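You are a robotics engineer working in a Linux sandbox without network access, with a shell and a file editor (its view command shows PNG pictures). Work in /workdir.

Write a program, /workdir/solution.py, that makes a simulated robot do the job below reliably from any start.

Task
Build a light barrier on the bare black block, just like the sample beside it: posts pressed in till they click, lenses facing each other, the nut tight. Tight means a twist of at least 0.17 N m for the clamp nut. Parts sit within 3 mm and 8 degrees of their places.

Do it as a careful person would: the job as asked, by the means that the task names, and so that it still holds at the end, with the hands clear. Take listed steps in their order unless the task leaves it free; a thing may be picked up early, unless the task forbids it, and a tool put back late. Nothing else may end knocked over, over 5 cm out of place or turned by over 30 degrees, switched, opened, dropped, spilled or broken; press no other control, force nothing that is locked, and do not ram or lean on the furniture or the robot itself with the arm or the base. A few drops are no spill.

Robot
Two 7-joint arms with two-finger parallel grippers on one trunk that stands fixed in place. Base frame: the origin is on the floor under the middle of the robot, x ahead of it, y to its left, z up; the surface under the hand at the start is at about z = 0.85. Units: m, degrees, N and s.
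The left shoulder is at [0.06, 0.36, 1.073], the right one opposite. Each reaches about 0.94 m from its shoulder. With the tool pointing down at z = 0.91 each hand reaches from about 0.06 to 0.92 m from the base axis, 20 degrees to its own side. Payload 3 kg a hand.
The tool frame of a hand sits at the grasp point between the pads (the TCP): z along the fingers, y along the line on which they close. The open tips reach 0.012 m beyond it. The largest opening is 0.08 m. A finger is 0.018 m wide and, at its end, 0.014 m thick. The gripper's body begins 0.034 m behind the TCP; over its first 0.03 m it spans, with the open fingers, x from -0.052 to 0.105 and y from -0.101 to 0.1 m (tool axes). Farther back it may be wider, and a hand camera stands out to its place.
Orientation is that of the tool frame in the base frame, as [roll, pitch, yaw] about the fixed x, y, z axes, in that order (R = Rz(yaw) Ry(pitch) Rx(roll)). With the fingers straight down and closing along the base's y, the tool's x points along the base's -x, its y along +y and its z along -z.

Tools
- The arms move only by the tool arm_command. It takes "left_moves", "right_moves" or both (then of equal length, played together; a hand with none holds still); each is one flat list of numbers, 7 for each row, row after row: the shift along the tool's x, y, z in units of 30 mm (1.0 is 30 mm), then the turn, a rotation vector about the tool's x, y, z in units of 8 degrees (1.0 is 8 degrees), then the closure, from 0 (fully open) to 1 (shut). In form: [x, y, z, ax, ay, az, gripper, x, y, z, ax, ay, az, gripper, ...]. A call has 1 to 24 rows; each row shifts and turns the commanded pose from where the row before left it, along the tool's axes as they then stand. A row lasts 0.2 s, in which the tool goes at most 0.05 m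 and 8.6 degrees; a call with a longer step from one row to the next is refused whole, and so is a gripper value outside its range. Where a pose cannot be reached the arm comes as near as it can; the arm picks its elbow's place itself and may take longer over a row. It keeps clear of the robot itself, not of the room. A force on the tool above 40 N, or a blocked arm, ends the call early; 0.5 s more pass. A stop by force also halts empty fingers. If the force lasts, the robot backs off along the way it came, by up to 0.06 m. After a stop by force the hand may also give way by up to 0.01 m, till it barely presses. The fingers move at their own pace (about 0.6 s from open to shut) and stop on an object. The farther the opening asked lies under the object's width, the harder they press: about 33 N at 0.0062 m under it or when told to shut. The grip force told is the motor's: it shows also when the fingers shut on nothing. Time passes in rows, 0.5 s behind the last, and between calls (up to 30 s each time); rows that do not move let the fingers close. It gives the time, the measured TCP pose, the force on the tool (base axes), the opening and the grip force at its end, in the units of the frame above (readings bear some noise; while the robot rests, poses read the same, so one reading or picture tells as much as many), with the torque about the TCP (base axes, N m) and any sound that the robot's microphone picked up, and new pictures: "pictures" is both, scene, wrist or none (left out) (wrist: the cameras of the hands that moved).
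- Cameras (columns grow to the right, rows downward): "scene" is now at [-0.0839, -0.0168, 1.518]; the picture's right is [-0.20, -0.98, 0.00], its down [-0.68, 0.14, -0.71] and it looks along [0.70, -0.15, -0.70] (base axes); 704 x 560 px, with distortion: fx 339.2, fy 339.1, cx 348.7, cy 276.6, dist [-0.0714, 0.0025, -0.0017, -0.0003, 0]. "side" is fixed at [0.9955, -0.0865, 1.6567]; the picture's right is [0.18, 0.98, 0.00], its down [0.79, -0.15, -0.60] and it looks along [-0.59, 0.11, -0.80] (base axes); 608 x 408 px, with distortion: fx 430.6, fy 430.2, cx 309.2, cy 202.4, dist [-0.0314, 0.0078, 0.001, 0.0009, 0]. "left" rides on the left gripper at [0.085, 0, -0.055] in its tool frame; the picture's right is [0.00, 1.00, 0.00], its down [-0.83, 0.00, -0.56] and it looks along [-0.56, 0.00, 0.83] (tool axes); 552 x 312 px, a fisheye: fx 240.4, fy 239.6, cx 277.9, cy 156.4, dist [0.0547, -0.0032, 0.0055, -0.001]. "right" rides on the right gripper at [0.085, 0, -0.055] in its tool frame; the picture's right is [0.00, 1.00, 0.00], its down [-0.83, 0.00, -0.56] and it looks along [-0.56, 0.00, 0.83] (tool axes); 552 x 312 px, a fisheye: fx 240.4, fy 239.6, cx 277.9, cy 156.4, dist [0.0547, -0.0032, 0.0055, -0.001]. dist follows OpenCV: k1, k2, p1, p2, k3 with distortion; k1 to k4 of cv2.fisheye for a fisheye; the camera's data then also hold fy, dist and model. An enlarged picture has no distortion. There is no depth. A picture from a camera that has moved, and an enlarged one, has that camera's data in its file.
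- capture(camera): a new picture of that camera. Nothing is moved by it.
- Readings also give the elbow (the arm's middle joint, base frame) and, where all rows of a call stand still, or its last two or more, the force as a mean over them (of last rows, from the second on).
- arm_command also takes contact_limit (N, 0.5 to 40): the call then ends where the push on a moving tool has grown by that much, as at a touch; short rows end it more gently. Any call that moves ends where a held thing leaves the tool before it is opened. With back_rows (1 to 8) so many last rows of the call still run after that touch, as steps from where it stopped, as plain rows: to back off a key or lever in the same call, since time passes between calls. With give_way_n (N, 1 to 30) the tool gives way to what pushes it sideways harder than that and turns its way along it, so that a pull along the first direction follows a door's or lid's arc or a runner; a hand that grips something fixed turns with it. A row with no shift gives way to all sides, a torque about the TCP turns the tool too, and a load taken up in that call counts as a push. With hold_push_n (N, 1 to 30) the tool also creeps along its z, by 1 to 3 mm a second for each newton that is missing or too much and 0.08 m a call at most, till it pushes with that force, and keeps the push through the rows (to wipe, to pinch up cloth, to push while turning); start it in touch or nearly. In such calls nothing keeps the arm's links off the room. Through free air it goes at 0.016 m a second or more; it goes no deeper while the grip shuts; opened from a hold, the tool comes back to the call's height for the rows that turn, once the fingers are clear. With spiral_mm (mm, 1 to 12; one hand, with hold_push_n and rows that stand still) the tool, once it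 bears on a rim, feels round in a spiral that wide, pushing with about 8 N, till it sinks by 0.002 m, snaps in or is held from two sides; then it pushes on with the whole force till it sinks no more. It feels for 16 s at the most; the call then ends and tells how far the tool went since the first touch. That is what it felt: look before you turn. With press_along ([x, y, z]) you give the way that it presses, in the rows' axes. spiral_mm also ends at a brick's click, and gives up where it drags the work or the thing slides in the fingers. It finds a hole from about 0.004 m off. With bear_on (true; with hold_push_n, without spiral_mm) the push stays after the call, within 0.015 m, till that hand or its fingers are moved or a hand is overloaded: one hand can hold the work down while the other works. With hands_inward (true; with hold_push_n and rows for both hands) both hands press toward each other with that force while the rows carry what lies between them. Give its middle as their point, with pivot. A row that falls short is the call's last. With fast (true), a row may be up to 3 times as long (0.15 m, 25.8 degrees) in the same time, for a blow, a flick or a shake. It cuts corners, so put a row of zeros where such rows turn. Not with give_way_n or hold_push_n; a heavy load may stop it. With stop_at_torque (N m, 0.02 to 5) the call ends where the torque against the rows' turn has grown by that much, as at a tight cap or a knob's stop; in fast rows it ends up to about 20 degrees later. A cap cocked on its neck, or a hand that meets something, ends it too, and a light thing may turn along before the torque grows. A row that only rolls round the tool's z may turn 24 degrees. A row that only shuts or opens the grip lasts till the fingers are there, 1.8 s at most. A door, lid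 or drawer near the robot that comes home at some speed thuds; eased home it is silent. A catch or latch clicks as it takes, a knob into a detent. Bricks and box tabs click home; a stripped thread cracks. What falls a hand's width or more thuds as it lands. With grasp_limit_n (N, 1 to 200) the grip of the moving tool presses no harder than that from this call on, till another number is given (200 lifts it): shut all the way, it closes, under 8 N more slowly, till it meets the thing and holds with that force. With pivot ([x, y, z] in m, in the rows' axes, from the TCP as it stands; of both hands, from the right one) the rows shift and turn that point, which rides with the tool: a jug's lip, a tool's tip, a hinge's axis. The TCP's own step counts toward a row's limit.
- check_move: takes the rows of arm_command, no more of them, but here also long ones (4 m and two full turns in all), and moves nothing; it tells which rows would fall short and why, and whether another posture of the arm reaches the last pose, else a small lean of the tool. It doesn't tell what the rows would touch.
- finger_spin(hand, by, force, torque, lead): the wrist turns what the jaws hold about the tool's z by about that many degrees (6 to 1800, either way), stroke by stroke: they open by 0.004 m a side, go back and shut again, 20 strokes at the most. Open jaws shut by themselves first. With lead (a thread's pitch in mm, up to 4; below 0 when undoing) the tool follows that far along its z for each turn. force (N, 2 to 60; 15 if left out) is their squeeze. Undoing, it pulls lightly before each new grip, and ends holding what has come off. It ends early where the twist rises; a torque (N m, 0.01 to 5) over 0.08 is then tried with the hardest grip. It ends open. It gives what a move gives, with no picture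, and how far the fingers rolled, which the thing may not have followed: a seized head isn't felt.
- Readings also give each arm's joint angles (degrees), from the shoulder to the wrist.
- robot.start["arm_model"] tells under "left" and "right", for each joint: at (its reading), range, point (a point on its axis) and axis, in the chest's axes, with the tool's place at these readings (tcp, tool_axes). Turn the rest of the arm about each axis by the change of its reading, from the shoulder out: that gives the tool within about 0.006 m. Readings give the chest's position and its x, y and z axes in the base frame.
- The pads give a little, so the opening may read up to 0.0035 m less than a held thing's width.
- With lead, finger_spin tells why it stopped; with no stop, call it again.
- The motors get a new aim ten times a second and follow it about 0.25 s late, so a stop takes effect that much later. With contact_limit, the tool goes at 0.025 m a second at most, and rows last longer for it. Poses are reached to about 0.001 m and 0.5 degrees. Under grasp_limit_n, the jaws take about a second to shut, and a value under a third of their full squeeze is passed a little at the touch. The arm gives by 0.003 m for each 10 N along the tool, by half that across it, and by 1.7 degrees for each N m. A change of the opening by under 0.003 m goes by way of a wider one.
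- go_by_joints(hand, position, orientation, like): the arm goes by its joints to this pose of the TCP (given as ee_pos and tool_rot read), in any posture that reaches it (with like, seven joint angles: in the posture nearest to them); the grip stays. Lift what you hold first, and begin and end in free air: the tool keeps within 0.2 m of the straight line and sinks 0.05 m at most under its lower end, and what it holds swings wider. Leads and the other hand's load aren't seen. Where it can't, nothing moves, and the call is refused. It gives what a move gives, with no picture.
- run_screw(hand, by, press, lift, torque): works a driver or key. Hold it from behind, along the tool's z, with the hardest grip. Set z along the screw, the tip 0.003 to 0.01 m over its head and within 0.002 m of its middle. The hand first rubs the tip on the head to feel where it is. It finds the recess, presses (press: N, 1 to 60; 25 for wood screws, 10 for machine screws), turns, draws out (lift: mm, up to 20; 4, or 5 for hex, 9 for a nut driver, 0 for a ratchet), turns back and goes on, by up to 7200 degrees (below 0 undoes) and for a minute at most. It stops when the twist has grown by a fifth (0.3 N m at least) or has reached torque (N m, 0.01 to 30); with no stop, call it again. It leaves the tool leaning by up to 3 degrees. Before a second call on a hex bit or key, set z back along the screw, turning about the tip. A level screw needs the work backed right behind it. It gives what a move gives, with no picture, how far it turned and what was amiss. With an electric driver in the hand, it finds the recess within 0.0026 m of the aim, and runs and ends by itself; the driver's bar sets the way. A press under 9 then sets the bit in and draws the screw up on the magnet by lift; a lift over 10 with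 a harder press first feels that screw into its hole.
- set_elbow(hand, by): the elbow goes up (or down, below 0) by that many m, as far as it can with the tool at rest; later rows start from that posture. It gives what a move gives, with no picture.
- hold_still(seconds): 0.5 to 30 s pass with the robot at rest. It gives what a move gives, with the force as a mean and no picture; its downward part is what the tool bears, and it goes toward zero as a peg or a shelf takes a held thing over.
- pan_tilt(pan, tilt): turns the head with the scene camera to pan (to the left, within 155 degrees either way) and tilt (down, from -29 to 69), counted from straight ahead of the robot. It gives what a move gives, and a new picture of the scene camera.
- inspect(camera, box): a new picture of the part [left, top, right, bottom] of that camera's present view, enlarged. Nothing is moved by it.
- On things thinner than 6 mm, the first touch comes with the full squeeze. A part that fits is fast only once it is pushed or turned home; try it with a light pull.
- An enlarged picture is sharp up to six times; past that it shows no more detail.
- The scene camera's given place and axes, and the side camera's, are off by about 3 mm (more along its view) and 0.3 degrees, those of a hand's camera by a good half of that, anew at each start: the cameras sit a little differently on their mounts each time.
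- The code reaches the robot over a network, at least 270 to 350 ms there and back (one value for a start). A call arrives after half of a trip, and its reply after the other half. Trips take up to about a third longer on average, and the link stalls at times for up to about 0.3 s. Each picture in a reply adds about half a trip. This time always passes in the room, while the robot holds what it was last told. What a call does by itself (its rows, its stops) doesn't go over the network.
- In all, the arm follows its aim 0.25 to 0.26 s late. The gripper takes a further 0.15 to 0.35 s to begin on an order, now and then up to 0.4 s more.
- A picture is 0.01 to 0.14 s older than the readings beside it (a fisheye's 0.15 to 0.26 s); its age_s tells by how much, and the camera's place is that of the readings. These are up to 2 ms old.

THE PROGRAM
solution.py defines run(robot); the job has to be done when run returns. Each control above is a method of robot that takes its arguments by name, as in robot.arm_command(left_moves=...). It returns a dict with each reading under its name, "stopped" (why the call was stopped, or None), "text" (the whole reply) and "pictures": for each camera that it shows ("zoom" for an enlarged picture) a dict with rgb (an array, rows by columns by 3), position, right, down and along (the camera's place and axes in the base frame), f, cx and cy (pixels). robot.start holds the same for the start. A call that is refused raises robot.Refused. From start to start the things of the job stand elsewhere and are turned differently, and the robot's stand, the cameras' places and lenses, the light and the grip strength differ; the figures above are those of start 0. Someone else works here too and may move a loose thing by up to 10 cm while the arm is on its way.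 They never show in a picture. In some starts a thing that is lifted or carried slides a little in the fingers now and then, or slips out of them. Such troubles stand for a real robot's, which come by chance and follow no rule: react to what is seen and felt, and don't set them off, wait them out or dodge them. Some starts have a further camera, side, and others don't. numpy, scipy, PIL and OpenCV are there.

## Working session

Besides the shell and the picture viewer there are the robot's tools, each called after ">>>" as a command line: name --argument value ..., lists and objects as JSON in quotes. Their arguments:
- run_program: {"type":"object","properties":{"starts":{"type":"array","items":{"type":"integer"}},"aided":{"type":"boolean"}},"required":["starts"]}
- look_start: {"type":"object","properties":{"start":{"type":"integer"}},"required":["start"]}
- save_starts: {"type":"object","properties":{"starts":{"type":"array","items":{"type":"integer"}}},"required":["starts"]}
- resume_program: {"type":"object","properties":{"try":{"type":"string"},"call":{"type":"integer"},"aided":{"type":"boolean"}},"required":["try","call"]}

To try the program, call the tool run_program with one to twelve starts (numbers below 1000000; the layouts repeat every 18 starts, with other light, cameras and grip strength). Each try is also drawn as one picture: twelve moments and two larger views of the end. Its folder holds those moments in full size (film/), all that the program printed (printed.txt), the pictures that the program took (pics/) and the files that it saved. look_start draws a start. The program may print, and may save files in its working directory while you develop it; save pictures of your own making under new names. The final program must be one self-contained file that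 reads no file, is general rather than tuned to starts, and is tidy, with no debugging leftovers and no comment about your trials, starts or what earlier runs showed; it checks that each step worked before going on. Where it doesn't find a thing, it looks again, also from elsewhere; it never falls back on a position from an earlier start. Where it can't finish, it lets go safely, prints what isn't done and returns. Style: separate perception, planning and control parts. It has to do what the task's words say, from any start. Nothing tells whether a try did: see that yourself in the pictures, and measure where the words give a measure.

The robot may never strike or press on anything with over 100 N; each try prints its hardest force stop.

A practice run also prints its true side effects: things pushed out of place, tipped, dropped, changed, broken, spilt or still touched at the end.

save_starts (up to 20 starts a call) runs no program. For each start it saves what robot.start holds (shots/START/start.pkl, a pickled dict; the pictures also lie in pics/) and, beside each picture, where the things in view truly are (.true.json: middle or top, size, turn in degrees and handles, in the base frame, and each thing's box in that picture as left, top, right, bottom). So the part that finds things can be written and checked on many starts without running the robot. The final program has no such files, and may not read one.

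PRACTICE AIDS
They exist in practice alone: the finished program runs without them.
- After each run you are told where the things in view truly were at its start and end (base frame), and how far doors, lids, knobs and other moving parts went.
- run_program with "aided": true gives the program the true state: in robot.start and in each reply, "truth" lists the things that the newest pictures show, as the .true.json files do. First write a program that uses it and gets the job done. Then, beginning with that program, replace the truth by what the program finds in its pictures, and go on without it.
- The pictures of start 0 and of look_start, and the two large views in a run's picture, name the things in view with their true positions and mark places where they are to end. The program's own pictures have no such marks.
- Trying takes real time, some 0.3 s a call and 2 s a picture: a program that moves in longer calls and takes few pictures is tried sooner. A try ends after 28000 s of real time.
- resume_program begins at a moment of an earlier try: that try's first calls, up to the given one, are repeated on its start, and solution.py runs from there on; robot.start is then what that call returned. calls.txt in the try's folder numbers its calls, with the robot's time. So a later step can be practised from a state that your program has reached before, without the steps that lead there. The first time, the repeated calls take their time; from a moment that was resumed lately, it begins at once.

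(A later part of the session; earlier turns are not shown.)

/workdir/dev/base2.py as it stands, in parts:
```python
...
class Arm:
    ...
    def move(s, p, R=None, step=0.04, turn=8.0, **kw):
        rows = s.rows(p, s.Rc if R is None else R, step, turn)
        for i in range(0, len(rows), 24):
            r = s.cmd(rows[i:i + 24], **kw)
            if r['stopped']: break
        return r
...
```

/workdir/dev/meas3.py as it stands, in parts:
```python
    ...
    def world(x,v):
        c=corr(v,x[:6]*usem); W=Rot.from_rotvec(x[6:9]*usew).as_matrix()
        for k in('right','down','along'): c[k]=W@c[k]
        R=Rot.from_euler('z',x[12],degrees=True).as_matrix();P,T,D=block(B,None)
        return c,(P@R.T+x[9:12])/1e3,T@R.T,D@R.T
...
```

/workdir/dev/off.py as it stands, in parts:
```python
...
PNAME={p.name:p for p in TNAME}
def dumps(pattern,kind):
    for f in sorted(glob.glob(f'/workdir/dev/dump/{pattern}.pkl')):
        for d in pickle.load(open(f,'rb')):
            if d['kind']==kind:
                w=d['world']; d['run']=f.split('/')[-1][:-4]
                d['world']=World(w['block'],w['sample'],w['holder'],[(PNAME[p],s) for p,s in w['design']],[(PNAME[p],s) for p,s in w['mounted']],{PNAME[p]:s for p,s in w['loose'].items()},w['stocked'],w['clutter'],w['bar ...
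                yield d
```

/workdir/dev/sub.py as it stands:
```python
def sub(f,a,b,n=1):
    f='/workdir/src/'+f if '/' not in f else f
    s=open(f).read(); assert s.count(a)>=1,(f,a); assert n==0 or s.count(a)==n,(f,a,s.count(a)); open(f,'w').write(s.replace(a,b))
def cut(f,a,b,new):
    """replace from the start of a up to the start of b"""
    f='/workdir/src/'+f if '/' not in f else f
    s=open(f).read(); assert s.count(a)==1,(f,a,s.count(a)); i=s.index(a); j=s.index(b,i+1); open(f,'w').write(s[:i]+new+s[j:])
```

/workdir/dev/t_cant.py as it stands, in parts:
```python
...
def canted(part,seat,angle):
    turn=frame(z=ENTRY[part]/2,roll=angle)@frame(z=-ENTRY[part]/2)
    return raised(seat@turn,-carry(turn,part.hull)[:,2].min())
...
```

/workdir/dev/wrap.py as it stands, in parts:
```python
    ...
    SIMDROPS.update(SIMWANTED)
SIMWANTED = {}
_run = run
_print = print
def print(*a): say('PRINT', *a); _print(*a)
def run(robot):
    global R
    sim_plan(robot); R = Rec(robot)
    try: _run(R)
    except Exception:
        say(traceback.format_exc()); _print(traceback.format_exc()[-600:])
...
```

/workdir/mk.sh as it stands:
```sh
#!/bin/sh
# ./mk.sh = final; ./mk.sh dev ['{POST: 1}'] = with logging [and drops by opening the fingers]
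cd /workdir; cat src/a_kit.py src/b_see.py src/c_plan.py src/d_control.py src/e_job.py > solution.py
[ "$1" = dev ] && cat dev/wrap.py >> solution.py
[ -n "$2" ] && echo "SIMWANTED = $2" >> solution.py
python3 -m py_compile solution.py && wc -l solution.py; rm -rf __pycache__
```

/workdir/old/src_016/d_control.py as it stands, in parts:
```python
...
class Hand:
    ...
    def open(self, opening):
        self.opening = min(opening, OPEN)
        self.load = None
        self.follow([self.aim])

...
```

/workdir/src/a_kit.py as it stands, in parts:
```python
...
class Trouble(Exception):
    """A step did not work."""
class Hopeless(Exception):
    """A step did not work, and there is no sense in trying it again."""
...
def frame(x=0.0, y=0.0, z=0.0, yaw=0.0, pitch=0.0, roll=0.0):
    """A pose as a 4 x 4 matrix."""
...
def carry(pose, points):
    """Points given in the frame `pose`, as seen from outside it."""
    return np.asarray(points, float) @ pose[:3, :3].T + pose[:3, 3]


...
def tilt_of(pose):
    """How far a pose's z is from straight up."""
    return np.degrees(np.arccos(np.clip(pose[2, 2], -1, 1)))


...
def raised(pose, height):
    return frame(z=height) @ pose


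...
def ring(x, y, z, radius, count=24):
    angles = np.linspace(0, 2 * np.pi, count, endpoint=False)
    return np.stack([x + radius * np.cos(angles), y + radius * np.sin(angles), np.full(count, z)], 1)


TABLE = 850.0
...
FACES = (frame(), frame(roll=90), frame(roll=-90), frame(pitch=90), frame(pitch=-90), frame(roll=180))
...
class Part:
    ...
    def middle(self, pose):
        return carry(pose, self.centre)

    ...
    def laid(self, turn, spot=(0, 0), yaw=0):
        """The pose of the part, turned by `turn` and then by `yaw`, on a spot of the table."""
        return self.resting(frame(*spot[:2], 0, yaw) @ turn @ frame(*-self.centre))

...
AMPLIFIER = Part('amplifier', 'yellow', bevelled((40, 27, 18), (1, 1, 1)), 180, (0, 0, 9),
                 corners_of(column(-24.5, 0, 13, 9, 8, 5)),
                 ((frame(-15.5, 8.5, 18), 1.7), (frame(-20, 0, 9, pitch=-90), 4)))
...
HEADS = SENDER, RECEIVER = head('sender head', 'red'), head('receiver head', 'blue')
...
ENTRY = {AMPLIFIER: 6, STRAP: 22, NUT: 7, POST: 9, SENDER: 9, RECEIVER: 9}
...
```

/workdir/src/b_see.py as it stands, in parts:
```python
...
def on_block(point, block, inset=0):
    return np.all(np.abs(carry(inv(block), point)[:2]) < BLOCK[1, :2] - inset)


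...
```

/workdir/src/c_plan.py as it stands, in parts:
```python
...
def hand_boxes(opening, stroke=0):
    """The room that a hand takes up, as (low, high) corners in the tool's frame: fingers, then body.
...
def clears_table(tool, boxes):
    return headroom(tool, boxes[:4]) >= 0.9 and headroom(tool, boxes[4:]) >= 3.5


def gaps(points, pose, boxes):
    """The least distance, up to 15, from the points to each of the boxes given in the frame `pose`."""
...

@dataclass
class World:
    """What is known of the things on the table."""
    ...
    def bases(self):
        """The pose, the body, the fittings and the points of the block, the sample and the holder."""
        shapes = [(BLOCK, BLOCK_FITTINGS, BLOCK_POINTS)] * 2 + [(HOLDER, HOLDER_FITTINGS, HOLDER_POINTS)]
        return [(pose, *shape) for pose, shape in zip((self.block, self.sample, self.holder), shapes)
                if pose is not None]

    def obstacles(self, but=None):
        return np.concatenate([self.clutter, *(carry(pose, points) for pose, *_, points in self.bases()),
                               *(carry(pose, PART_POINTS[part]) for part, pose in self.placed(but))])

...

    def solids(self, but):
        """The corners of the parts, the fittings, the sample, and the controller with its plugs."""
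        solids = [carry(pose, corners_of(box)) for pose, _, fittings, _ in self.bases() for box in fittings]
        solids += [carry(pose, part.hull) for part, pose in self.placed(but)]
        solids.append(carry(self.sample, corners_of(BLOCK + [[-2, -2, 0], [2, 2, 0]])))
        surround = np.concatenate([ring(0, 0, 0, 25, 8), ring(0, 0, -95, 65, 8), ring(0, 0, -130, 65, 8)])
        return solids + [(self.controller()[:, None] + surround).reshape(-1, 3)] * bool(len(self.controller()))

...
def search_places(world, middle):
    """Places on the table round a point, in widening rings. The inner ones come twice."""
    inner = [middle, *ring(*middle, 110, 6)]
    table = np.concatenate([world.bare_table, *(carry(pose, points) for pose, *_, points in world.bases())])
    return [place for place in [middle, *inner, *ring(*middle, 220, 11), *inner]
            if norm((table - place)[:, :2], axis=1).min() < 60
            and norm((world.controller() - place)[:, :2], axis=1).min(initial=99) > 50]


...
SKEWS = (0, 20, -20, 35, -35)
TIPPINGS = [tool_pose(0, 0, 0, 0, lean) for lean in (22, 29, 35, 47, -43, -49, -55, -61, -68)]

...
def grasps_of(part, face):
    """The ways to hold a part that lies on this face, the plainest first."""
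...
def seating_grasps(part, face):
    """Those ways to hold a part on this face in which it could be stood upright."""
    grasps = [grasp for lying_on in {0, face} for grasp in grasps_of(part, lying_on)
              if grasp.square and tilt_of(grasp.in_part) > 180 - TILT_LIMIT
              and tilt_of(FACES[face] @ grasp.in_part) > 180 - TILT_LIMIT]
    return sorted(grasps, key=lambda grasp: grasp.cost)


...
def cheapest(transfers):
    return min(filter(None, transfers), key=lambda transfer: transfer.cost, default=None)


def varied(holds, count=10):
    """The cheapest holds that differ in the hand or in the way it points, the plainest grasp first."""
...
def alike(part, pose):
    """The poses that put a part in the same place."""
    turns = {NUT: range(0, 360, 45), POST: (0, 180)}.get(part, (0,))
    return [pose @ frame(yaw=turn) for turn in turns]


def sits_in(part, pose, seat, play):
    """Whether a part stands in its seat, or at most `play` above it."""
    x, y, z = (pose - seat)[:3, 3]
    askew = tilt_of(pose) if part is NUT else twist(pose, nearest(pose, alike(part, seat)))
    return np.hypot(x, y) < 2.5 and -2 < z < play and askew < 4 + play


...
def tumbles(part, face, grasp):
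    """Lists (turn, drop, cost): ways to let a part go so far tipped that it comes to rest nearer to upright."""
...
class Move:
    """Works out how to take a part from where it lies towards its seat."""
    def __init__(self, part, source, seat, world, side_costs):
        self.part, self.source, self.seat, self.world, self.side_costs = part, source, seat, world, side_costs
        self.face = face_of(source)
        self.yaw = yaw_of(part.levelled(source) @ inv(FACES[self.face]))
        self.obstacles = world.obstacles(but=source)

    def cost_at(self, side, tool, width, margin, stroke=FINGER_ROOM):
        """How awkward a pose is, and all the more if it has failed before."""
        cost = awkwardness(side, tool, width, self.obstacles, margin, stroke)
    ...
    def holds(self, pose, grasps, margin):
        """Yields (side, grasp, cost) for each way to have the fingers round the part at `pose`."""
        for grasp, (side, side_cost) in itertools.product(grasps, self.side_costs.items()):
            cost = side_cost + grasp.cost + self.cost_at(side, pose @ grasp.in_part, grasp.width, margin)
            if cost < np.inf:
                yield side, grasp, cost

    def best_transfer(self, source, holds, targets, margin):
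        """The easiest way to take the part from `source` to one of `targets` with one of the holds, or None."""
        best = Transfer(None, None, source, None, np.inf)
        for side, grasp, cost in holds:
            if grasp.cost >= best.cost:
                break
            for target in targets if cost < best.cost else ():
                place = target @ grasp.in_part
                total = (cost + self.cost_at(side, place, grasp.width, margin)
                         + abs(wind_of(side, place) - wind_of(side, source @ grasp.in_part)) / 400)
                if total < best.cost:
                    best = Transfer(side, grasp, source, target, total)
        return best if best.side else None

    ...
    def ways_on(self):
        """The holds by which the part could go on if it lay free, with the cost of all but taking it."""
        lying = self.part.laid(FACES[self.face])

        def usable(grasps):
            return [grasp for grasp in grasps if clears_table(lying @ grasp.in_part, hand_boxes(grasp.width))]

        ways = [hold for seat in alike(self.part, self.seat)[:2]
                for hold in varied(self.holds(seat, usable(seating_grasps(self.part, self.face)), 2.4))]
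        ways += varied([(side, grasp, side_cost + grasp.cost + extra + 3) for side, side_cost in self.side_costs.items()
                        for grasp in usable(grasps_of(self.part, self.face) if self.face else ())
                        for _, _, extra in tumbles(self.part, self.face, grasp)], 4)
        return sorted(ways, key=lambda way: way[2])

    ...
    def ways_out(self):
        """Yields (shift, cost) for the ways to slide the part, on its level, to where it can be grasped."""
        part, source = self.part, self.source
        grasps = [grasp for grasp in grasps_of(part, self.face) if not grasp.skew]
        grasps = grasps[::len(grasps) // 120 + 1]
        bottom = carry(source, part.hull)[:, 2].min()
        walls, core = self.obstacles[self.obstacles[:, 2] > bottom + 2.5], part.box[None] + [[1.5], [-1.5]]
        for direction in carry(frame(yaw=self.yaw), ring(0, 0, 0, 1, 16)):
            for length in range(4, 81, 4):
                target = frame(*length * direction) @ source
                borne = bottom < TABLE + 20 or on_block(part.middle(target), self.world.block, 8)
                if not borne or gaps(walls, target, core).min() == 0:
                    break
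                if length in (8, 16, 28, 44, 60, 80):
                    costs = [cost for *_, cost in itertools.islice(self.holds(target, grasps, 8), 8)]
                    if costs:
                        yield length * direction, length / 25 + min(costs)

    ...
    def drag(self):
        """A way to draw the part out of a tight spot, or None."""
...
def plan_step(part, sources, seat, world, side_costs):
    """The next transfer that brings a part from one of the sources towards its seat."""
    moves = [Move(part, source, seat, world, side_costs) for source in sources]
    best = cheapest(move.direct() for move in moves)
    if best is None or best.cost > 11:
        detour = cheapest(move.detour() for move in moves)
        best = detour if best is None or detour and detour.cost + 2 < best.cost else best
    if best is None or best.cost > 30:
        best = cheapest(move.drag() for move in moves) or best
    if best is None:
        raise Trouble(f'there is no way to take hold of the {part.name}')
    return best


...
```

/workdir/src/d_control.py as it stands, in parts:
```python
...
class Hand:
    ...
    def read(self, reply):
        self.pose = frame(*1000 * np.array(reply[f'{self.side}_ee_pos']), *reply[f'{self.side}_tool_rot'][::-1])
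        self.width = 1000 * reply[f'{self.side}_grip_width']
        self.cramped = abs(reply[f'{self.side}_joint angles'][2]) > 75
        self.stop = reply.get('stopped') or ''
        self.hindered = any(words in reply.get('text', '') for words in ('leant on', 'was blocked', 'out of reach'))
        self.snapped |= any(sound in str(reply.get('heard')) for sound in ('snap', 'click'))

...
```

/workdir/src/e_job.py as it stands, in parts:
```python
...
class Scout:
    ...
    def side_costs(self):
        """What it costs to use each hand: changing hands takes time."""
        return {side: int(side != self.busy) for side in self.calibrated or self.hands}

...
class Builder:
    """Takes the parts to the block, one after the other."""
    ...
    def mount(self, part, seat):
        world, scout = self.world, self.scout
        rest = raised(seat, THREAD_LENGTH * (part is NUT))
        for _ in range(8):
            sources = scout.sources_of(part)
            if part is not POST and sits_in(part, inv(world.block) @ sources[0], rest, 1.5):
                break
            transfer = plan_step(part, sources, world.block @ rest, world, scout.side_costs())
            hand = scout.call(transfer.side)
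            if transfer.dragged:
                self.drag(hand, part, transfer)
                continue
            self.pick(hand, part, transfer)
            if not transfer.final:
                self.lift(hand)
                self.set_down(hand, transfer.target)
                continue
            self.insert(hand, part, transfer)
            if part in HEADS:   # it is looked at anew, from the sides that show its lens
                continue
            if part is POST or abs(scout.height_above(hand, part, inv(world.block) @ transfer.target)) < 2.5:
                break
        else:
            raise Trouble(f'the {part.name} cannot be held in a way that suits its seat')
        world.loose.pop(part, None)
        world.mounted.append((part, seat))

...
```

```bash
cd /workdir/dev && python3 - <<'EOF'
from sub import *
sub('c_plan.py','''def sits_in(part, pose, seat, play):''','''def canted(part, seat, angle):
    """The pose in which a part stands in its seat on one long edge. It drops flat when it is let go."""
    turn = frame(z=ENTRY[part] / 2, roll=angle) @ frame(z=-ENTRY[part] / 2)
    return raised(seat @ turn, -carry(turn, part.hull)[:, 2].min())


def sits_in(part, pose, seat, play):''')
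sub('c_plan.py','''TIPPINGS = [''','''CANTS = {AMPLIFIER: (0, 12, -12)}   # its seat is so low that the hand may have to tip sideways to clear the sample
TIPPINGS = [''')
sub('c_plan.py','''        self.part, self.source, self.seat, self.world, self.side_costs = part, source, seat, world, side_costs
''','''        self.part, self.source, self.world, self.side_costs = part, source, world, side_costs
''')
sub('c_plan.py','''        self.obstacles = world.obstacles(but=source)

''','''        self.obstacles = world.obstacles(but=source)
        self.seat = min((canted(part, seat, angle) for angle in CANTS.get(part, (0,))), key=self.seat_cost)

''')
sub('c_plan.py','''    def best_transfer(self, source, holds, targets, margin):''','''    def least_cost(self, pose, grasps, margin):
        """What the easiest of these holds costs."""
        least = np.inf
        for _, grasp, cost in self.holds(pose, grasps, margin):
            if grasp.cost >= least:
                break
            least = min(least, cost)
        return least

    def seat_cost(self, seat):
        return self.least_cost(seat, from_table(self.part, 0, seating_grasps(self.part, 0)), 2.4) + tilt_of(seat) * CANT_COST

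    def is_wedged(self):
        """Whether the part is hard to get at where it lies."""
        return self.least_cost(self.source, grasps_of(self.part, self.face), 6) > 18

    def best_transfer(self, source, holds, targets, margin):''')
cut('c_plan.py','''        lying = self.part.laid(FACES[self.face])

        def usable''','''        return sorted(ways, key=lambda way: way[2])''','''        part, face = self.part, self.face
        ways = [hold for seat in alike(part, self.seat)[:2]
                for hold in varied(self.holds(seat, from_table(part, face, seating_grasps(part, face)), 2.4))]
        ways += varied([(side, grasp, side_cost + grasp.cost + extra + 3) for side, side_cost in self.side_costs.items()
                        for grasp in from_table(part, face, grasps_of(part, face) if face else ())
                        for _, _, extra in tumbles(part, face, grasp)], 4)
''')
sub('c_plan.py','''@dataclass
class Transfer:''','''def from_table(part, face, grasps):
    """Those of the grasps that can be had when the part lies on the table on this face."""
    lying = part.laid(FACES[face])
    return [grasp for grasp in grasps if clears_table(lying @ grasp.in_part, hand_boxes(grasp.width))]


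@dataclass
class Transfer:''')
sub('c_plan.py','''    def solids(self, but):''','''    def table_points(self):
        """Points that are sure to be over the table."""
        return np.concatenate([self.bare_table, *(carry(pose, points) for pose, *_, points in self.bases())])

    def solids(self, but):''')
sub('c_plan.py','''    table = np.concatenate([world.bare_table, *(carry(pose, points) for pose, *_, points in world.bases())])
''','''    table = world.table_points()
''')
sub('c_plan.py','''        for direction in carry(frame(yaw=self.yaw), ring(0, 0, 0, 1, 16)):
            for length in range(4, 81, 4):
                target = frame(*length * direction) @ source
                borne = bottom < TABLE + 20 or on_block(part.middle(target), self.world.block, 8)
                if not borne or gaps(walls, target, core).min() == 0:
''','''        table = cv2.convexHull(np.float32([*self.world.table_points(), part.middle(source)])[:, :2].copy())
        for direction in carry(frame(yaw=self.yaw), ring(0, 0, 0, 1, 16)):
            for length in range(4, 81, 4):
                target = frame(*length * direction) @ source
                borne = (cv2.pointPolygonTest(table, part.middle(target)[:2].tolist(), False) > 0 if bottom < TABLE + 20
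                         else on_block(part.middle(target), self.world.block, 8))
                if not borne or gaps(walls, target, core).min() == 0:
''')
sub('c_plan.py','''    if best is None or best.cost > 30:
        best = cheapest(move.drag() for move in moves) or best
    if best is None:
        raise Trouble(f'there is no way to take hold of the {part.name}')
''','''    if best is None and all(move.seat_cost(move.seat) == np.inf for move in moves):
        raise Trouble(f'there is no room for a hand at the seat of the {part.name}')
    if best is None or best.cost > 30 and all(move.is_wedged() for move in moves):
        best = cheapest(move.drag() for move in moves) or best
    if best is None:
        raise Trouble(f'there is no way to take hold of the {part.name}')
''')
sub('c_plan.py','''TIPPINGS = [''','''CANT_COST = 0.4
TIPPINGS = [''')
sub('e_job.py','''            if part in HEADS:   # it is looked at anew, from the sides that show its lens
                continue
''','''            if part in HEADS or tilt_of(transfer.target) > 1:   # only a look from several sides tells how it sits
                continue
''')
s=open('wrap.py').read()
s=s.replace("SIMWANTED = {}\n","""SIMWANTED = {}
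_mount = Builder.mount
def sim_mount(s, part, seat):
    global CANT_COST
    if 'cant' in SIMWANTED: CANT_COST = SIMWANTED['cant']
    if SIMWANTED.get('stop') is part: raise Hopeless('stop')
    return _mount(s, part, seat)
Builder.mount = sim_mount
""")
open('wrap.py','w').write(s)
EOF
cat > t_132.py <<'EOF'
from off import *
for d in dumps('030_start1[13][24]','plan'):
    w=d['world']; part=PNAME[d['part']]
    t=time.time(); r=plan_step(part,d['sources'],d['seat'],w,d['side_costs']); print(d['run'],r.side,r.cost,r.final,r.dragged,tilt_of(r.target),r.grasp.in_part[:3,3],time.time()-t)
    m=Move(part,d['sources'][0],d['seat'],w,d['side_costs']); print(tilt_of(m.seat),(inv(d['seat'])@m.seat)[:3,3],m.is_wedged(),[s.round() for s,c in m.ways_out()][::5])
EOF
timeout 500 python3 t_132.py
```

```text
030_start114 right 17.690794178591634 False False 0.0 [-4.5   4.   16.14] 10.235875844955444
12.000000000000018 [-0.   -0.62  2.6 ] False [array([-3.,  7.,  0.]), array([-28.,  75.,   0.]), array([16., -1.,  0.]), array([3., 7., 0.])]
030_start132 right 17.630505187675077 False False 0.0 [-4.5   4.   16.14] 9.562900066375732
12.000000000000018 [-0.   -0.62  2.6 ] False [array([-3.,  7.,  0.]), array([-29.,  75.,   0.]), array([ 8., -0.,  0.]), array([12., 11.,  0.])]
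```

```bash
cd /workdir && ./mk.sh dev "{'cant': -1, 'stop': STRAP}"
```

```text
2510 solution.py
```

>>> run_program --starts '[132,114,6,24,10,28,16,0,3,7]' --aided true

```text
start 132: the program ran to its end; ended at 240 s after 111 calls; force stops 0; side effects: none; picture: runs/031_start132/film.png
truly, at the start (base frame, m): barrier block middle [0.677, 0.075, 0.884], turned -54.0 degrees; sender head middle [0.701, -0.082, 0.86], turned -69.0 degrees; receiver head middle [0.851, -0.073, 0.86], turned 9.0 degrees; fibre amplifier middle [0.485, -0.001, 0.859], turned 111.0 degrees; clamp strap middle [0.659, -0.143, 0.854], turned 164.0 degrees; acrylic post middle [0.735, -0.038, 0.888], turned -48.0 degrees; acrylic post middle [0.767, -0.074, 0.888], turned -48.0 degrees; clamp nut middle [0.629, -0.03, 0.857], turned 173.0 degrees; sample barrier middle [0.551, 0.049, 0.9], turned -45.0 degrees; post holder middle [0.751, -0.056, 0.86], turned -48.0 degrees; gate cable plug middle [0.759, 0.314, 0.878], turned -45.0 degrees; controller power switch middle [0.805, 0.382, 0.973], turned to 18.0 degrees (shut -18.0, open 18.0); seat cable plug middle [0.807, 0.266, 0.878], turned -45.0 degrees; zero button middle [0.873, 0.308, 0.959], slid to -0.0 (shut 0.0, open 0.003); holder cable plug middle [0.854, 0.218, 0.878], turned -45.0 degrees
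truly, at the end (base frame, m): barrier block middle [0.677, 0.075, 0.884], turned -54.0 degrees; sender head middle [0.701, -0.082, 0.86], turned -69.0 degrees; receiver head middle [0.851, -0.073, 0.86], turned 9.0 degrees; fibre amplifier middle [0.648, 0.085, 0.887], turned -54.0 degrees; clamp strap middle [0.659, -0.143, 0.854], turned 164.0 degrees; acrylic post middle [0.735, -0.038, 0.888], turned -48.0 degrees; acrylic post middle [0.767, -0.074, 0.888], turned -48.0 degrees; clamp nut middle [0.629, -0.03, 0.857], turned 173.0 degrees
truly, parts that move: controller power switch turns from -18 (shut) to 18 (open) degrees: 18 at the start, 18 to 18 on the way, 18 at the end; zero button slides from 0 (shut) to 3 (open) mm: -0 at the start, -0 to -0 on the way, -0 at the end; bulb test button slides from 0 (shut) to 3 (open) mm: -0 at the start, -0 to -0 on the way, -0 at the end
Giving up: stop.
Not done: the clamp strap is not in its place; the clamp nut is not in its place; the post is not in its place; the post is not in its place; the sender head is not in its place; the receiver head is not in its place; the nut is not tight.
t 239.9 calls 111

start 114: the program ran to its end; ended at 242 s after 111 calls; force stops 0; side effects: none; picture: runs/031_start114/film.png
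truly, at the start (base frame, m): barrier block middle [0.677, 0.075, 0.884], turned -54.0 degrees; sender head middle [0.701, -0.083, 0.86], turned -69.0 degrees; receiver head middle [0.851, -0.073, 0.86], turned 9.0 degrees; fibre amplifier middle [0.485, -0.001, 0.859], turned 110.0 degrees; clamp strap middle [0.659, -0.143, 0.854], turned 164.0 degrees; acrylic post middle [0.735, -0.038, 0.888], turned -48.0 degrees; acrylic post middle [0.767, -0.074, 0.888], turned -48.0 degrees; clamp nut middle [0.629, -0.031, 0.857], turned 173.0 degrees; controller power switch middle [0.806, 0.381, 0.973], turned to 18.0 degrees (shut -18.0, open 18.0); sample barrier middle [0.552, 0.049, 0.9], turned -45.0 degrees; gate cable plug middle [0.759, 0.314, 0.878], turned -45.0 degrees; seat cable plug middle [0.807, 0.266, 0.878], turned -45.0 degrees; zero button middle [0.873, 0.308, 0.959], slid to -0.0 (shut 0.0, open 0.003); holder cable plug middle [0.855, 0.218, 0.878], turned -45.0 degrees; bulb test button middle [0.919, 0.262, 0.959], slid to -0.0 (shut 0.0, open 0.003); post holder middle [0.751, -0.056, 0.86], turned -48.0 degrees
truly, at the end (base frame, m): barrier block middle [0.677, 0.075, 0.884], turned -54.0 degrees; sender head middle [0.701, -0.083, 0.86], turned -69.0 degrees; receiver head middle [0.851, -0.073, 0.86], turned 9.0 degrees; fibre amplifier middle [0.648, 0.085, 0.887], turned -54.0 degrees; clamp strap middle [0.659, -0.143, 0.854], turned 164.0 degrees; acrylic post middle [0.735, -0.038, 0.888], turned -48.0 degrees; acrylic post middle [0.767, -0.074, 0.888], turned -48.0 degrees; clamp nut middle [0.629, -0.031, 0.857], turned 173.0 degrees
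truly, parts that move: controller power switch turns from -18 (shut) to 18 (open) degrees: 18 at the start, 18 to 18 on the way, 18 at the end; zero button slides from 0 (shut) to 3 (open) mm: -0 at the start, -0 to -0 on the way, -0 at the end; bulb test button slides from 0 (shut) to 3 (open) mm: -0 at the start, -0 to -0 on the way, -0 at the end
Giving up: stop.
Not done: the clamp strap is not in its place; the clamp nut is not in its place; the post is not in its place; the post is not in its place; the sender head is not in its place; the receiver head is not in its place; the nut is not tight.
t 241.2 calls 111

start 6: the program ran to its end; ended at 1423 s after 686 calls; force stops 0; side effects: none; picture: runs/031_start6/film.png
truly, at the start (base frame, m): barrier block middle [0.677, 0.075, 0.884], turned -54.0 degrees; sender head middle [0.701, -0.082, 0.86], turned -69.0 degrees; receiver head middle [0.851, -0.073, 0.86], turned 9.0 degrees; fibre amplifier middle [0.485, -0.001, 0.859], turned 111.0 degrees; clamp strap middle [0.659, -0.143, 0.854], turned 164.0 degrees; acrylic post middle [0.735, -0.038, 0.888], turned -48.0 degrees; acrylic post middle [0.767, -0.074, 0.888], turned -48.0 degrees; clamp nut middle [0.629, -0.03, 0.857], turned 173.0 degrees; controller power switch middle [0.805, 0.382, 0.973], turned to 18.0 degrees (shut -18.0, open 18.0); sample barrier middle [0.551, 0.049, 0.9], turned -45.0 degrees; zero button middle [0.873, 0.308, 0.959], slid to -0.0 (shut 0.0, open 0.003); gate cable plug middle [0.759, 0.314, 0.878], turned -45.0 degrees; seat cable plug middle [0.807, 0.266, 0.878], turned -45.0 degrees; bulb test button middle [0.919, 0.262, 0.959], slid to -0.0 (shut 0.0, open 0.003); holder cable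 plug middle [0.854, 0.218, 0.878], turned -45.0 degrees; post holder middle [0.751, -0.056, 0.86], turned -48.0 degrees
truly, at the end (base frame, m): barrier block middle [0.652, 0.125, 0.884], turned -55.0 degrees; sender head middle [0.701, -0.082, 0.86], turned -69.0 degrees; receiver head middle [0.851, -0.073, 0.86], turned 9.0 degrees; fibre amplifier middle [0.485, -0.001, 0.859], turned 111.0 degrees; clamp strap middle [0.659, -0.143, 0.854], turned 164.0 degrees; acrylic post middle [0.735, -0.038, 0.888], turned -48.0 degrees; acrylic post middle [0.767, -0.074, 0.888], turned -48.0 degrees; clamp nut middle [0.629, -0.03, 0.857], turned 173.0 degrees
truly, parts that move: controller power switch turns from -18 (shut) to 18 (open) degrees: 18 at the start, 18 to 18 on the way, 18 at the end; zero button slides from 0 (shut) to 3 (open) mm: -0 at the start, -0 to -0 on the way, -0 at the end; bulb test button slides from 0 (shut) to 3 (open) mm: -0 at the start, -0 to -0 on the way, -0 at the end
Trying again: the amplifier is nowhere to be seen.
Trying again: the amplifier is nowhere to be seen.
Trying again: the amplifier is nowhere to be seen.
Trying again: the amplifier is nowhere to be seen.
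Trying again: the amplifier is nowhere to be seen.
Trying again: the amplifier is nowhere to be seen.
Trying again: the amplifier is nowhere to be seen.
Trying again: the amplifier is nowhere to be seen.
Trying again: the amplifier is nowhere to be seen.
Giving up: the amplifier is nowhere to be seen.
Not done: the amplifier is not in its place; the clamp strap is not in its place; the clamp nut is not in its place; the post is not in its place; the post is not in its place; the sender head is not in its place; the receiver head is not in its place; the nut is not tight.
t 1422.7 calls 686

start 24: the program ran to its end; ended at 238 s after 104 calls; force stops 0; side effects: none; picture: runs/031_start24/film.png
truly, at the start (base frame, m): barrier block middle [0.677, 0.075, 0.884], turned -54.0 degrees; sender head middle [0.701, -0.083, 0.86], turned -69.0 degrees; receiver head middle [0.851, -0.073, 0.86], turned 9.0 degrees; fibre amplifier middle [0.485, -0.001, 0.859], turned 110.0 degrees; clamp strap middle [0.659, -0.143, 0.854], turned 164.0 degrees; acrylic post middle [0.735, -0.038, 0.888], turned -48.0 degrees; acrylic post middle [0.767, -0.074, 0.888], turned -48.0 degrees; clamp nut middle [0.629, -0.031, 0.857], turned 173.0 degrees; sample barrier middle [0.552, 0.049, 0.9], turned -45.0 degrees; gate cable plug middle [0.759, 0.314, 0.878], turned -45.0 degrees; controller power switch middle [0.806, 0.381, 0.973], turned to 18.0 degrees (shut -18.0, open 18.0); seat cable plug middle [0.807, 0.266, 0.878], turned -45.0 degrees; zero button middle [0.873, 0.308, 0.959], slid to -0.0 (shut 0.0, open 0.003); holder cable plug middle [0.855, 0.218, 0.878], turned -45.0 degrees; bulb test button middle [0.919, 0.262, 0.959], slid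 to -0.0 (shut 0.0, open 0.003); post holder middle [0.751, -0.056, 0.86], turned -48.0 degrees
truly, at the end (base frame, m): barrier block middle [0.677, 0.075, 0.884], turned -54.0 degrees; sender head middle [0.701, -0.083, 0.86], turned -69.0 degrees; receiver head middle [0.851, -0.073, 0.86], turned 9.0 degrees; fibre amplifier middle [0.648, 0.084, 0.887], turned -54.0 degrees; clamp strap middle [0.659, -0.143, 0.854], turned 164.0 degrees; acrylic post middle [0.735, -0.038, 0.888], turned -48.0 degrees; acrylic post middle [0.767, -0.074, 0.888], turned -48.0 degrees; clamp nut middle [0.629, -0.031, 0.857], turned 173.0 degrees
truly, parts that move: controller power switch turns from -18 (shut) to 18 (open) degrees: 18 at the start, 18 to 18 on the way, 18 at the end; zero button slides from 0 (shut) to 3 (open) mm: -0 at the start, -0 to -0 on the way, -0 at the end; bulb test button slides from 0 (shut) to 3 (open) mm: -0 at the start, -0 to -0 on the way, -0 at the end
Giving up: stop.
Not done: the clamp strap is not in its place; the clamp nut is not in its place; the post is not in its place; the post is not in its place; the sender head is not in its place; the receiver head is not in its place; the nut is not tight.
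t 237.6 calls 104

start 10: the program ran to its end; ended at 182 s after 82 calls; force stops 0; side effects: none; picture: runs/031_start10/film.png
truly, at the start (base frame, m): barrier block middle [0.573, 0.123, 0.884], turned -137.0 degrees; sender head middle [0.805, -0.103, 0.86], turned 84.0 degrees; receiver head middle [0.623, -0.068, 0.86], turned -100.0 degrees; fibre amplifier middle [0.519, -0.058, 0.859], turned 51.0 degrees; clamp strap middle [0.609, 0.006, 0.854], turned 119.0 degrees; acrylic post middle [0.738, 0.014, 0.888], turned -84.0 degrees; acrylic post middle [0.743, -0.034, 0.888], turned -84.0 degrees; clamp nut middle [0.479, 0.037, 0.857], turned -29.0 degrees; controller power switch middle [0.735, 0.381, 0.973], turned to 18.0 degrees (shut -18.0, open 18.0); zero button middle [0.803, 0.308, 0.959], slid to -0.0 (shut 0.0, open 0.003); gate cable plug middle [0.688, 0.314, 0.878], turned -45.0 degrees; seat cable plug middle [0.736, 0.266, 0.878], turned -45.0 degrees; bulb test button middle [0.849, 0.262, 0.959], slid to -0.0 (shut 0.0, open 0.003); holder cable plug middle [0.784, 0.218, 0.878], turned -45.0 degrees; sample barrier middle [0.463, 0.217, 0.9], turned -37.0 degrees; post holder middle [0.741, -0.01, 0.86], turned -84.0 degrees
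truly, at the end (base frame, m): barrier block middle [0.573, 0.123, 0.884], turned -137.0 degrees; sender head middle [0.805, -0.103, 0.86], turned 84.0 degrees; receiver head middle [0.623, -0.068, 0.86], turned -100.0 degrees; fibre amplifier middle [0.579, 0.152, 0.887], turned -137.0 degrees; clamp strap middle [0.609, 0.006, 0.854], turned 119.0 degrees; acrylic post middle [0.738, 0.014, 0.888], turned -84.0 degrees; acrylic post middle [0.743, -0.034, 0.888], turned -84.0 degrees; clamp nut middle [0.479, 0.037, 0.857], turned -29.0 degrees; sample barrier middle [0.463, 0.217, 0.9], turned -37.0 degrees; controller power switch middle [0.735, 0.381, 0.973], turned to 18.0 degrees (shut -18.0, open 18.0); gate cable plug middle [0.688, 0.314, 0.878], turned -45.0 degrees
truly, parts that move: controller power switch turns from -18 (shut) to 18 (open) degrees: 18 at the start, 18 to 18 on the way, 18 at the end; zero button slides from 0 (shut) to 3 (open) mm: -0 at the start, -0 to -0 on the way, -0 at the end; bulb test button slides from 0 (shut) to 3 (open) mm: -0 at the start, -0 to -0 on the way, -0 at the end
Trying again: the right hand did not get to where it should.
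Giving up: stop.
Not done: the clamp strap is not in its place; the clamp nut is not in its place; the post is not in its place; the post is not in its place; the sender head is not in its place; the receiver head is not in its place; the nut is not tight.
t 181.9 calls 82

start 28: the program ran to its end; ended at 174 s after 79 calls; force stops 0; side effects: none; picture: runs/031_start28/film.png
truly, at the start (base frame, m): barrier block middle [0.573, 0.123, 0.884], turned -137.0 degrees; sender head middle [0.805, -0.103, 0.86], turned 84.0 degrees; receiver head middle [0.623, -0.068, 0.86], turned -100.0 degrees; fibre amplifier middle [0.519, -0.058, 0.859], turned 51.0 degrees; clamp strap middle [0.609, 0.006, 0.854], turned 119.0 degrees; acrylic post middle [0.738, 0.014, 0.888], turned -84.0 degrees; acrylic post middle [0.743, -0.034, 0.888], turned -84.0 degrees; clamp nut middle [0.479, 0.037, 0.857], turned -29.0 degrees; sample barrier middle [0.463, 0.217, 0.9], turned -37.0 degrees; controller power switch middle [0.735, 0.381, 0.973], turned to 18.0 degrees (shut -18.0, open 18.0); gate cable plug middle [0.688, 0.314, 0.878], turned -45.0 degrees; seat cable plug middle [0.736, 0.266, 0.878], turned -45.0 degrees; zero button middle [0.803, 0.308, 0.959], slid to -0.0 (shut 0.0, open 0.003); holder cable plug middle [0.784, 0.218, 0.878], turned -45.0 degrees; bulb test button middle [0.849, 0.262, 0.959], slid to -0.0 (shut 0.0, open 0.003); post holder middle [0.741, -0.01, 0.86], turned -84.0 degrees
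truly, at the end (base frame, m): barrier block middle [0.573, 0.123, 0.884], turned -137.0 degrees; sender head middle [0.805, -0.103, 0.86], turned 84.0 degrees; receiver head middle [0.623, -0.068, 0.86], turned -100.0 degrees; fibre amplifier middle [0.579, 0.152, 0.887], turned -137.0 degrees; clamp strap middle [0.609, 0.006, 0.854], turned 119.0 degrees; acrylic post middle [0.738, 0.014, 0.888], turned -84.0 degrees; acrylic post middle [0.743, -0.034, 0.888], turned -84.0 degrees; clamp nut middle [0.479, 0.037, 0.857], turned -29.0 degrees; sample barrier middle [0.463, 0.217, 0.9], turned -37.0 degrees; controller power switch middle [0.735, 0.381, 0.973], turned to 18.0 degrees (shut -18.0, open 18.0); gate cable plug middle [0.688, 0.314, 0.878], turned -45.0 degrees
truly, parts that move: controller power switch turns from -18 (shut) to 18 (open) degrees: 18 at the start, 18 to 18 on the way, 18 at the end; zero button slides from 0 (shut) to 3 (open) mm: -0 at the start, -0 to -0 on the way, -0 at the end; bulb test button slides from 0 (shut) to 3 (open) mm: -0 at the start, -0 to -0 on the way, -0 at the end
Giving up: stop.
Not done: the clamp strap is not in its place; the clamp nut is not in its place; the post is not in its place; the post is not in its place; the sender head is not in its place; the receiver head is not in its place; the nut is not tight.
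t 174.0 calls 79

start 16: the program ran to its end; ended at 238 s after 113 calls; force stops 0; side effects: none; picture: runs/031_start16/film.png
truly, at the start (base frame, m): barrier block middle [0.563, -0.03, 0.884], turned -146.0 degrees; sender head middle [0.443, -0.083, 0.86], turned 180.0 degrees; receiver head middle [0.552, -0.16, 0.86], turned -110.0 degrees; fibre amplifier middle [0.436, -0.012, 0.859], turned 141.0 degrees; clamp strap middle [0.596, -0.241, 0.854], turned 120.0 degrees; acrylic post middle [0.7, -0.063, 0.888], turned -52.0 degrees; acrylic post middle [0.73, -0.101, 0.888], turned -52.0 degrees; clamp nut middle [0.631, -0.15, 0.857], turned -18.0 degrees; controller power switch middle [0.735, 0.311, 0.973], turned to 18.0 degrees (shut -18.0, open 18.0); sample barrier middle [0.459, 0.104, 0.9], turned -58.0 degrees; zero button middle [0.802, 0.237, 0.959], slid to -0.0 (shut 0.0, open 0.003); gate cable plug middle [0.688, 0.243, 0.878], turned -45.0 degrees; seat cable plug middle [0.736, 0.195, 0.878], turned -45.0 degrees; bulb test button middle [0.848, 0.191, 0.959], slid to -0.0 (shut 0.0, open 0.003); holder cable plug middle [0.784, 0.148, 0.878], turned -45.0 degrees; post holder middle [0.715, -0.082, 0.86], turned -52.0 degrees
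truly, at the end (base frame, m): barrier block middle [0.563, -0.03, 0.884], turned -146.0 degrees; sender head middle [0.443, -0.083, 0.86], turned 180.0 degrees; receiver head middle [0.552, -0.16, 0.86], turned -110.0 degrees; fibre amplifier middle [0.573, -0.001, 0.887], turned -146.0 degrees; clamp strap middle [0.596, -0.241, 0.854], turned 120.0 degrees; acrylic post middle [0.7, -0.063, 0.888], turned -52.0 degrees; acrylic post middle [0.73, -0.101, 0.888], turned -52.0 degrees; clamp nut middle [0.631, -0.15, 0.857], turned -18.0 degrees; controller power switch middle [0.735, 0.311, 0.973], turned to 18.0 degrees (shut -18.0, open 18.0); sample barrier middle [0.459, 0.104, 0.9], turned -58.0 degrees
truly, parts that move: controller power switch turns from -18 (shut) to 18 (open) degrees: 18 at the start, 18 to 18 on the way, 18 at the end; zero button slides from 0 (shut) to 3 (open) mm: -0 at the start, -0 to -0 on the way, -0 at the end; bulb test button slides from 0 (shut) to 3 (open) mm: -0 at the start, -0 to -0 on the way, -0 at the end
Trying again: the amplifier is not where it was.
Giving up: stop.
Not done: the clamp strap is not in its place; the clamp nut is not in its place; the post is not in its place; the post is not in its place; the sender head is not in its place; the receiver head is not in its place; the nut is not tight.
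t 237.4 calls 113

start 0: the program ran to its end; ended at 176 s after 89 calls; force stops 0; side effects: none; picture: runs/031_start0/film.png
truly, at the start (base frame, m): barrier block middle [0.491, 0.044, 0.884], turned -136.0 degrees; sender head middle [0.521, -0.072, 0.86], turned -3.0 degrees; receiver head middle [0.731, -0.104, 0.86], turned 8.0 degrees; fibre amplifier middle [0.297, 0.101, 0.859], turned -91.0 degrees; clamp strap middle [0.351, 0.044, 0.854], turned -20.0 degrees; acrylic post middle [0.607, -0.013, 0.888], turned -45.0 degrees; acrylic post middle [0.641, -0.046, 0.888], turned -45.0 degrees; clamp nut middle [0.453, -0.08, 0.857], turned -53.0 degrees; controller power switch middle [0.664, 0.382, 0.973], turned to 18.0 degrees (shut -18.0, open 18.0); zero button middle [0.732, 0.308, 0.959], slid to -0.0 (shut 0.0, open 0.003); bulb test button middle [0.778, 0.262, 0.959], slid to -0.0 (shut 0.0, open 0.003); seat cable plug middle [0.665, 0.266, 0.878], turned -45.0 degrees; gate cable plug middle [0.618, 0.314, 0.878], turned -45.0 degrees; holder cable plug middle [0.713, 0.218, 0.878], turned -45.0 degrees; post holder middle [0.624, -0.03, 0.86], turned -45.0 degrees; sample barrier middle [0.389, 0.215, 0.9], turned -58.0 degrees
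truly, at the end (base frame, m): barrier block middle [0.467, 0.106, 0.884], turned -143.0 degrees; sender head middle [0.521, -0.072, 0.86], turned -3.0 degrees; receiver head middle [0.731, -0.104, 0.86], turned 8.0 degrees; fibre amplifier middle [0.476, 0.134, 0.887], turned -143.0 degrees; clamp strap middle [0.351, 0.044, 0.854], turned -20.0 degrees; acrylic post middle [0.607, -0.013, 0.888], turned -45.0 degrees; acrylic post middle [0.641, -0.046, 0.888], turned -45.0 degrees; clamp nut middle [0.453, -0.08, 0.857], turned -53.0 degrees; sample barrier middle [0.389, 0.215, 0.9], turned -58.0 degrees; controller power switch middle [0.664, 0.382, 0.973], turned to 18.0 degrees (shut -18.0, open 18.0); gate cable plug middle [0.618, 0.314, 0.878], turned -45.0 degrees; zero button middle [0.732, 0.308, 0.959], slid to -0.0 (shut 0.0, open 0.003); seat cable plug middle [0.665, 0.266, 0.878], turned -45.0 degrees
truly, parts that move: controller power switch turns from -18 (shut) to 18 (open) degrees: 18 at the start, 18 to 18 on the way, 18 at the end; zero button slides from 0 (shut) to 3 (open) mm: -0 at the start, -0 to -0 on the way, -0 at the end; bulb test button slides from 0 (shut) to 3 (open) mm: -0 at the start, -0 to -0 on the way, -0 at the end
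Giving up: stop.
Not done: the clamp strap is not in its place; the clamp nut is not in its place; the post is not in its place; the post is not in its place; the sender head is not in its place; the receiver head is not in its place; the nut is not tight.
t 175.3 calls 89

start 3: the program ran to its end; ended at 165 s after 84 calls; force stops 0; side effects: none; picture: runs/031_start3/film.png
truly, at the start (base frame, m): barrier block middle [0.565, 0.08, 0.884], turned 149.0 degrees; sender head middle [0.731, -0.115, 0.86], turned -90.0 degrees; receiver head middle [0.667, -0.194, 0.86], turned 42.0 degrees; fibre amplifier middle [0.562, -0.153, 0.859], turned 110.0 degrees; clamp strap middle [0.395, 0.031, 0.854], turned 17.0 degrees; acrylic post middle [0.601, -0.043, 0.888], turned -46.0 degrees; acrylic post middle [0.634, -0.077, 0.888], turned -46.0 degrees; clamp nut middle [0.514, -0.014, 0.857], turned -82.0 degrees; controller power switch middle [0.699, 0.346, 0.973], turned to 18.0 degrees (shut -18.0, open 18.0); zero button middle [0.767, 0.273, 0.959], slid to -0.0 (shut 0.0, open 0.003); gate cable plug middle [0.653, 0.279, 0.878], turned -45.0 degrees; bulb test button middle [0.813, 0.227, 0.959], slid to -0.0 (shut 0.0, open 0.003); seat cable plug middle [0.701, 0.231, 0.878], turned -45.0 degrees; holder cable plug middle [0.748, 0.183, 0.878], turned -45.0 degrees; sample barrier middle [0.461, 0.205, 0.9], turned -53.0 degrees; post holder middle [0.617, -0.06, 0.86], turned -46.0 degrees
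truly, at the end (base frame, m): barrier block middle [0.565, 0.08, 0.884], turned 149.0 degrees; sender head middle [0.731, -0.115, 0.86], turned -90.0 degrees; receiver head middle [0.667, -0.194, 0.86], turned 42.0 degrees; fibre amplifier middle [0.596, 0.083, 0.887], turned 149.0 degrees; clamp strap middle [0.395, 0.031, 0.854], turned 17.0 degrees; acrylic post middle [0.601, -0.043, 0.888], turned -46.0 degrees; acrylic post middle [0.634, -0.077, 0.888], turned -46.0 degrees; clamp nut middle [0.514, -0.014, 0.857], turned -82.0 degrees; sample barrier middle [0.461, 0.205, 0.9], turned -53.0 degrees; controller power switch middle [0.699, 0.346, 0.973], turned to 18.0 degrees (shut -18.0, open 18.0); gate cable plug middle [0.653, 0.279, 0.878], turned -45.0 degrees
truly, parts that move: controller power switch turns from -18 (shut) to 18 (open) degrees: 18 at the start, 18 to 18 on the way, 18 at the end; zero button slides from 0 (shut) to 3 (open) mm: -0 at the start, -0 to -0 on the way, -0 at the end; bulb test button slides from 0 (shut) to 3 (open) mm: -0 at the start, -0 to -0 on the way, -0 at the end
Giving up: stop.
Not done: the clamp strap is not in its place; the clamp nut is not in its place; the post is not in its place; the post is not in its place; the sender head is not in its place; the receiver head is not in its place; the nut is not tight.
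t 164.6 calls 84

start 7: the program ran to its end; ended at 167 s after 86 calls; force stops 0; side effects: none; picture: runs/031_start7/film.png
truly, at the start (base frame, m): barrier block middle [0.703, 0.102, 0.884], turned -49.0 degrees; sender head middle [0.855, -0.048, 0.86], turned -126.0 degrees; receiver head middle [0.801, -0.157, 0.86], turned -99.0 degrees; fibre amplifier middle [0.581, -0.073, 0.859], turned 169.0 degrees; clamp strap middle [0.533, 0.027, 0.854], turned -154.0 degrees; acrylic post middle [0.692, -0.094, 0.888], turned -15.0 degrees; acrylic post middle [0.739, -0.106, 0.888], turned -15.0 degrees; clamp nut middle [0.644, 0.033, 0.857], turned 144.0 degrees; sample barrier middle [0.522, 0.193, 0.9], turned -22.0 degrees; gate cable plug middle [0.759, 0.314, 0.878], turned -45.0 degrees; controller power switch middle [0.805, 0.382, 0.973], turned to 18.0 degrees (shut -18.0, open 18.0); post holder middle [0.715, -0.1, 0.86], turned -15.0 degrees; seat cable plug middle [0.807, 0.266, 0.878], turned -45.0 degrees; zero button middle [0.873, 0.308, 0.959], slid to -0.0 (shut 0.0, open 0.003)
truly, at the end (base frame, m): barrier block middle [0.703, 0.102, 0.884], turned -49.0 degrees; sender head middle [0.855, -0.048, 0.86], turned -126.0 degrees; receiver head middle [0.801, -0.157, 0.86], turned -99.0 degrees; fibre amplifier middle [0.673, 0.109, 0.887], turned -48.0 degrees; clamp strap middle [0.533, 0.027, 0.854], turned -154.0 degrees; acrylic post middle [0.692, -0.094, 0.888], turned -15.0 degrees; acrylic post middle [0.739, -0.106, 0.888], turned -15.0 degrees; clamp nut middle [0.644, 0.033, 0.857], turned 144.0 degrees; sample barrier middle [0.522, 0.193, 0.9], turned -22.0 degrees
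truly, parts that move: controller power switch turns from -18 (shut) to 18 (open) degrees: 18 at the start, 18 to 18 on the way, 18 at the end; zero button slides from 0 (shut) to 3 (open) mm: -0 at the start, -0 to -0 on the way, -0 at the end; bulb test button slides from 0 (shut) to 3 (open) mm: -0 at the start, -0 to -0 on the way, -0 at the end
Giving up: stop.
Not done: the clamp strap is not in its place; the clamp nut is not in its place; the post is not in its place; the post is not in its place; the sender head is not in its place; the receiver head is not in its place; the nut is not tight.
t 166.9 calls 86
```

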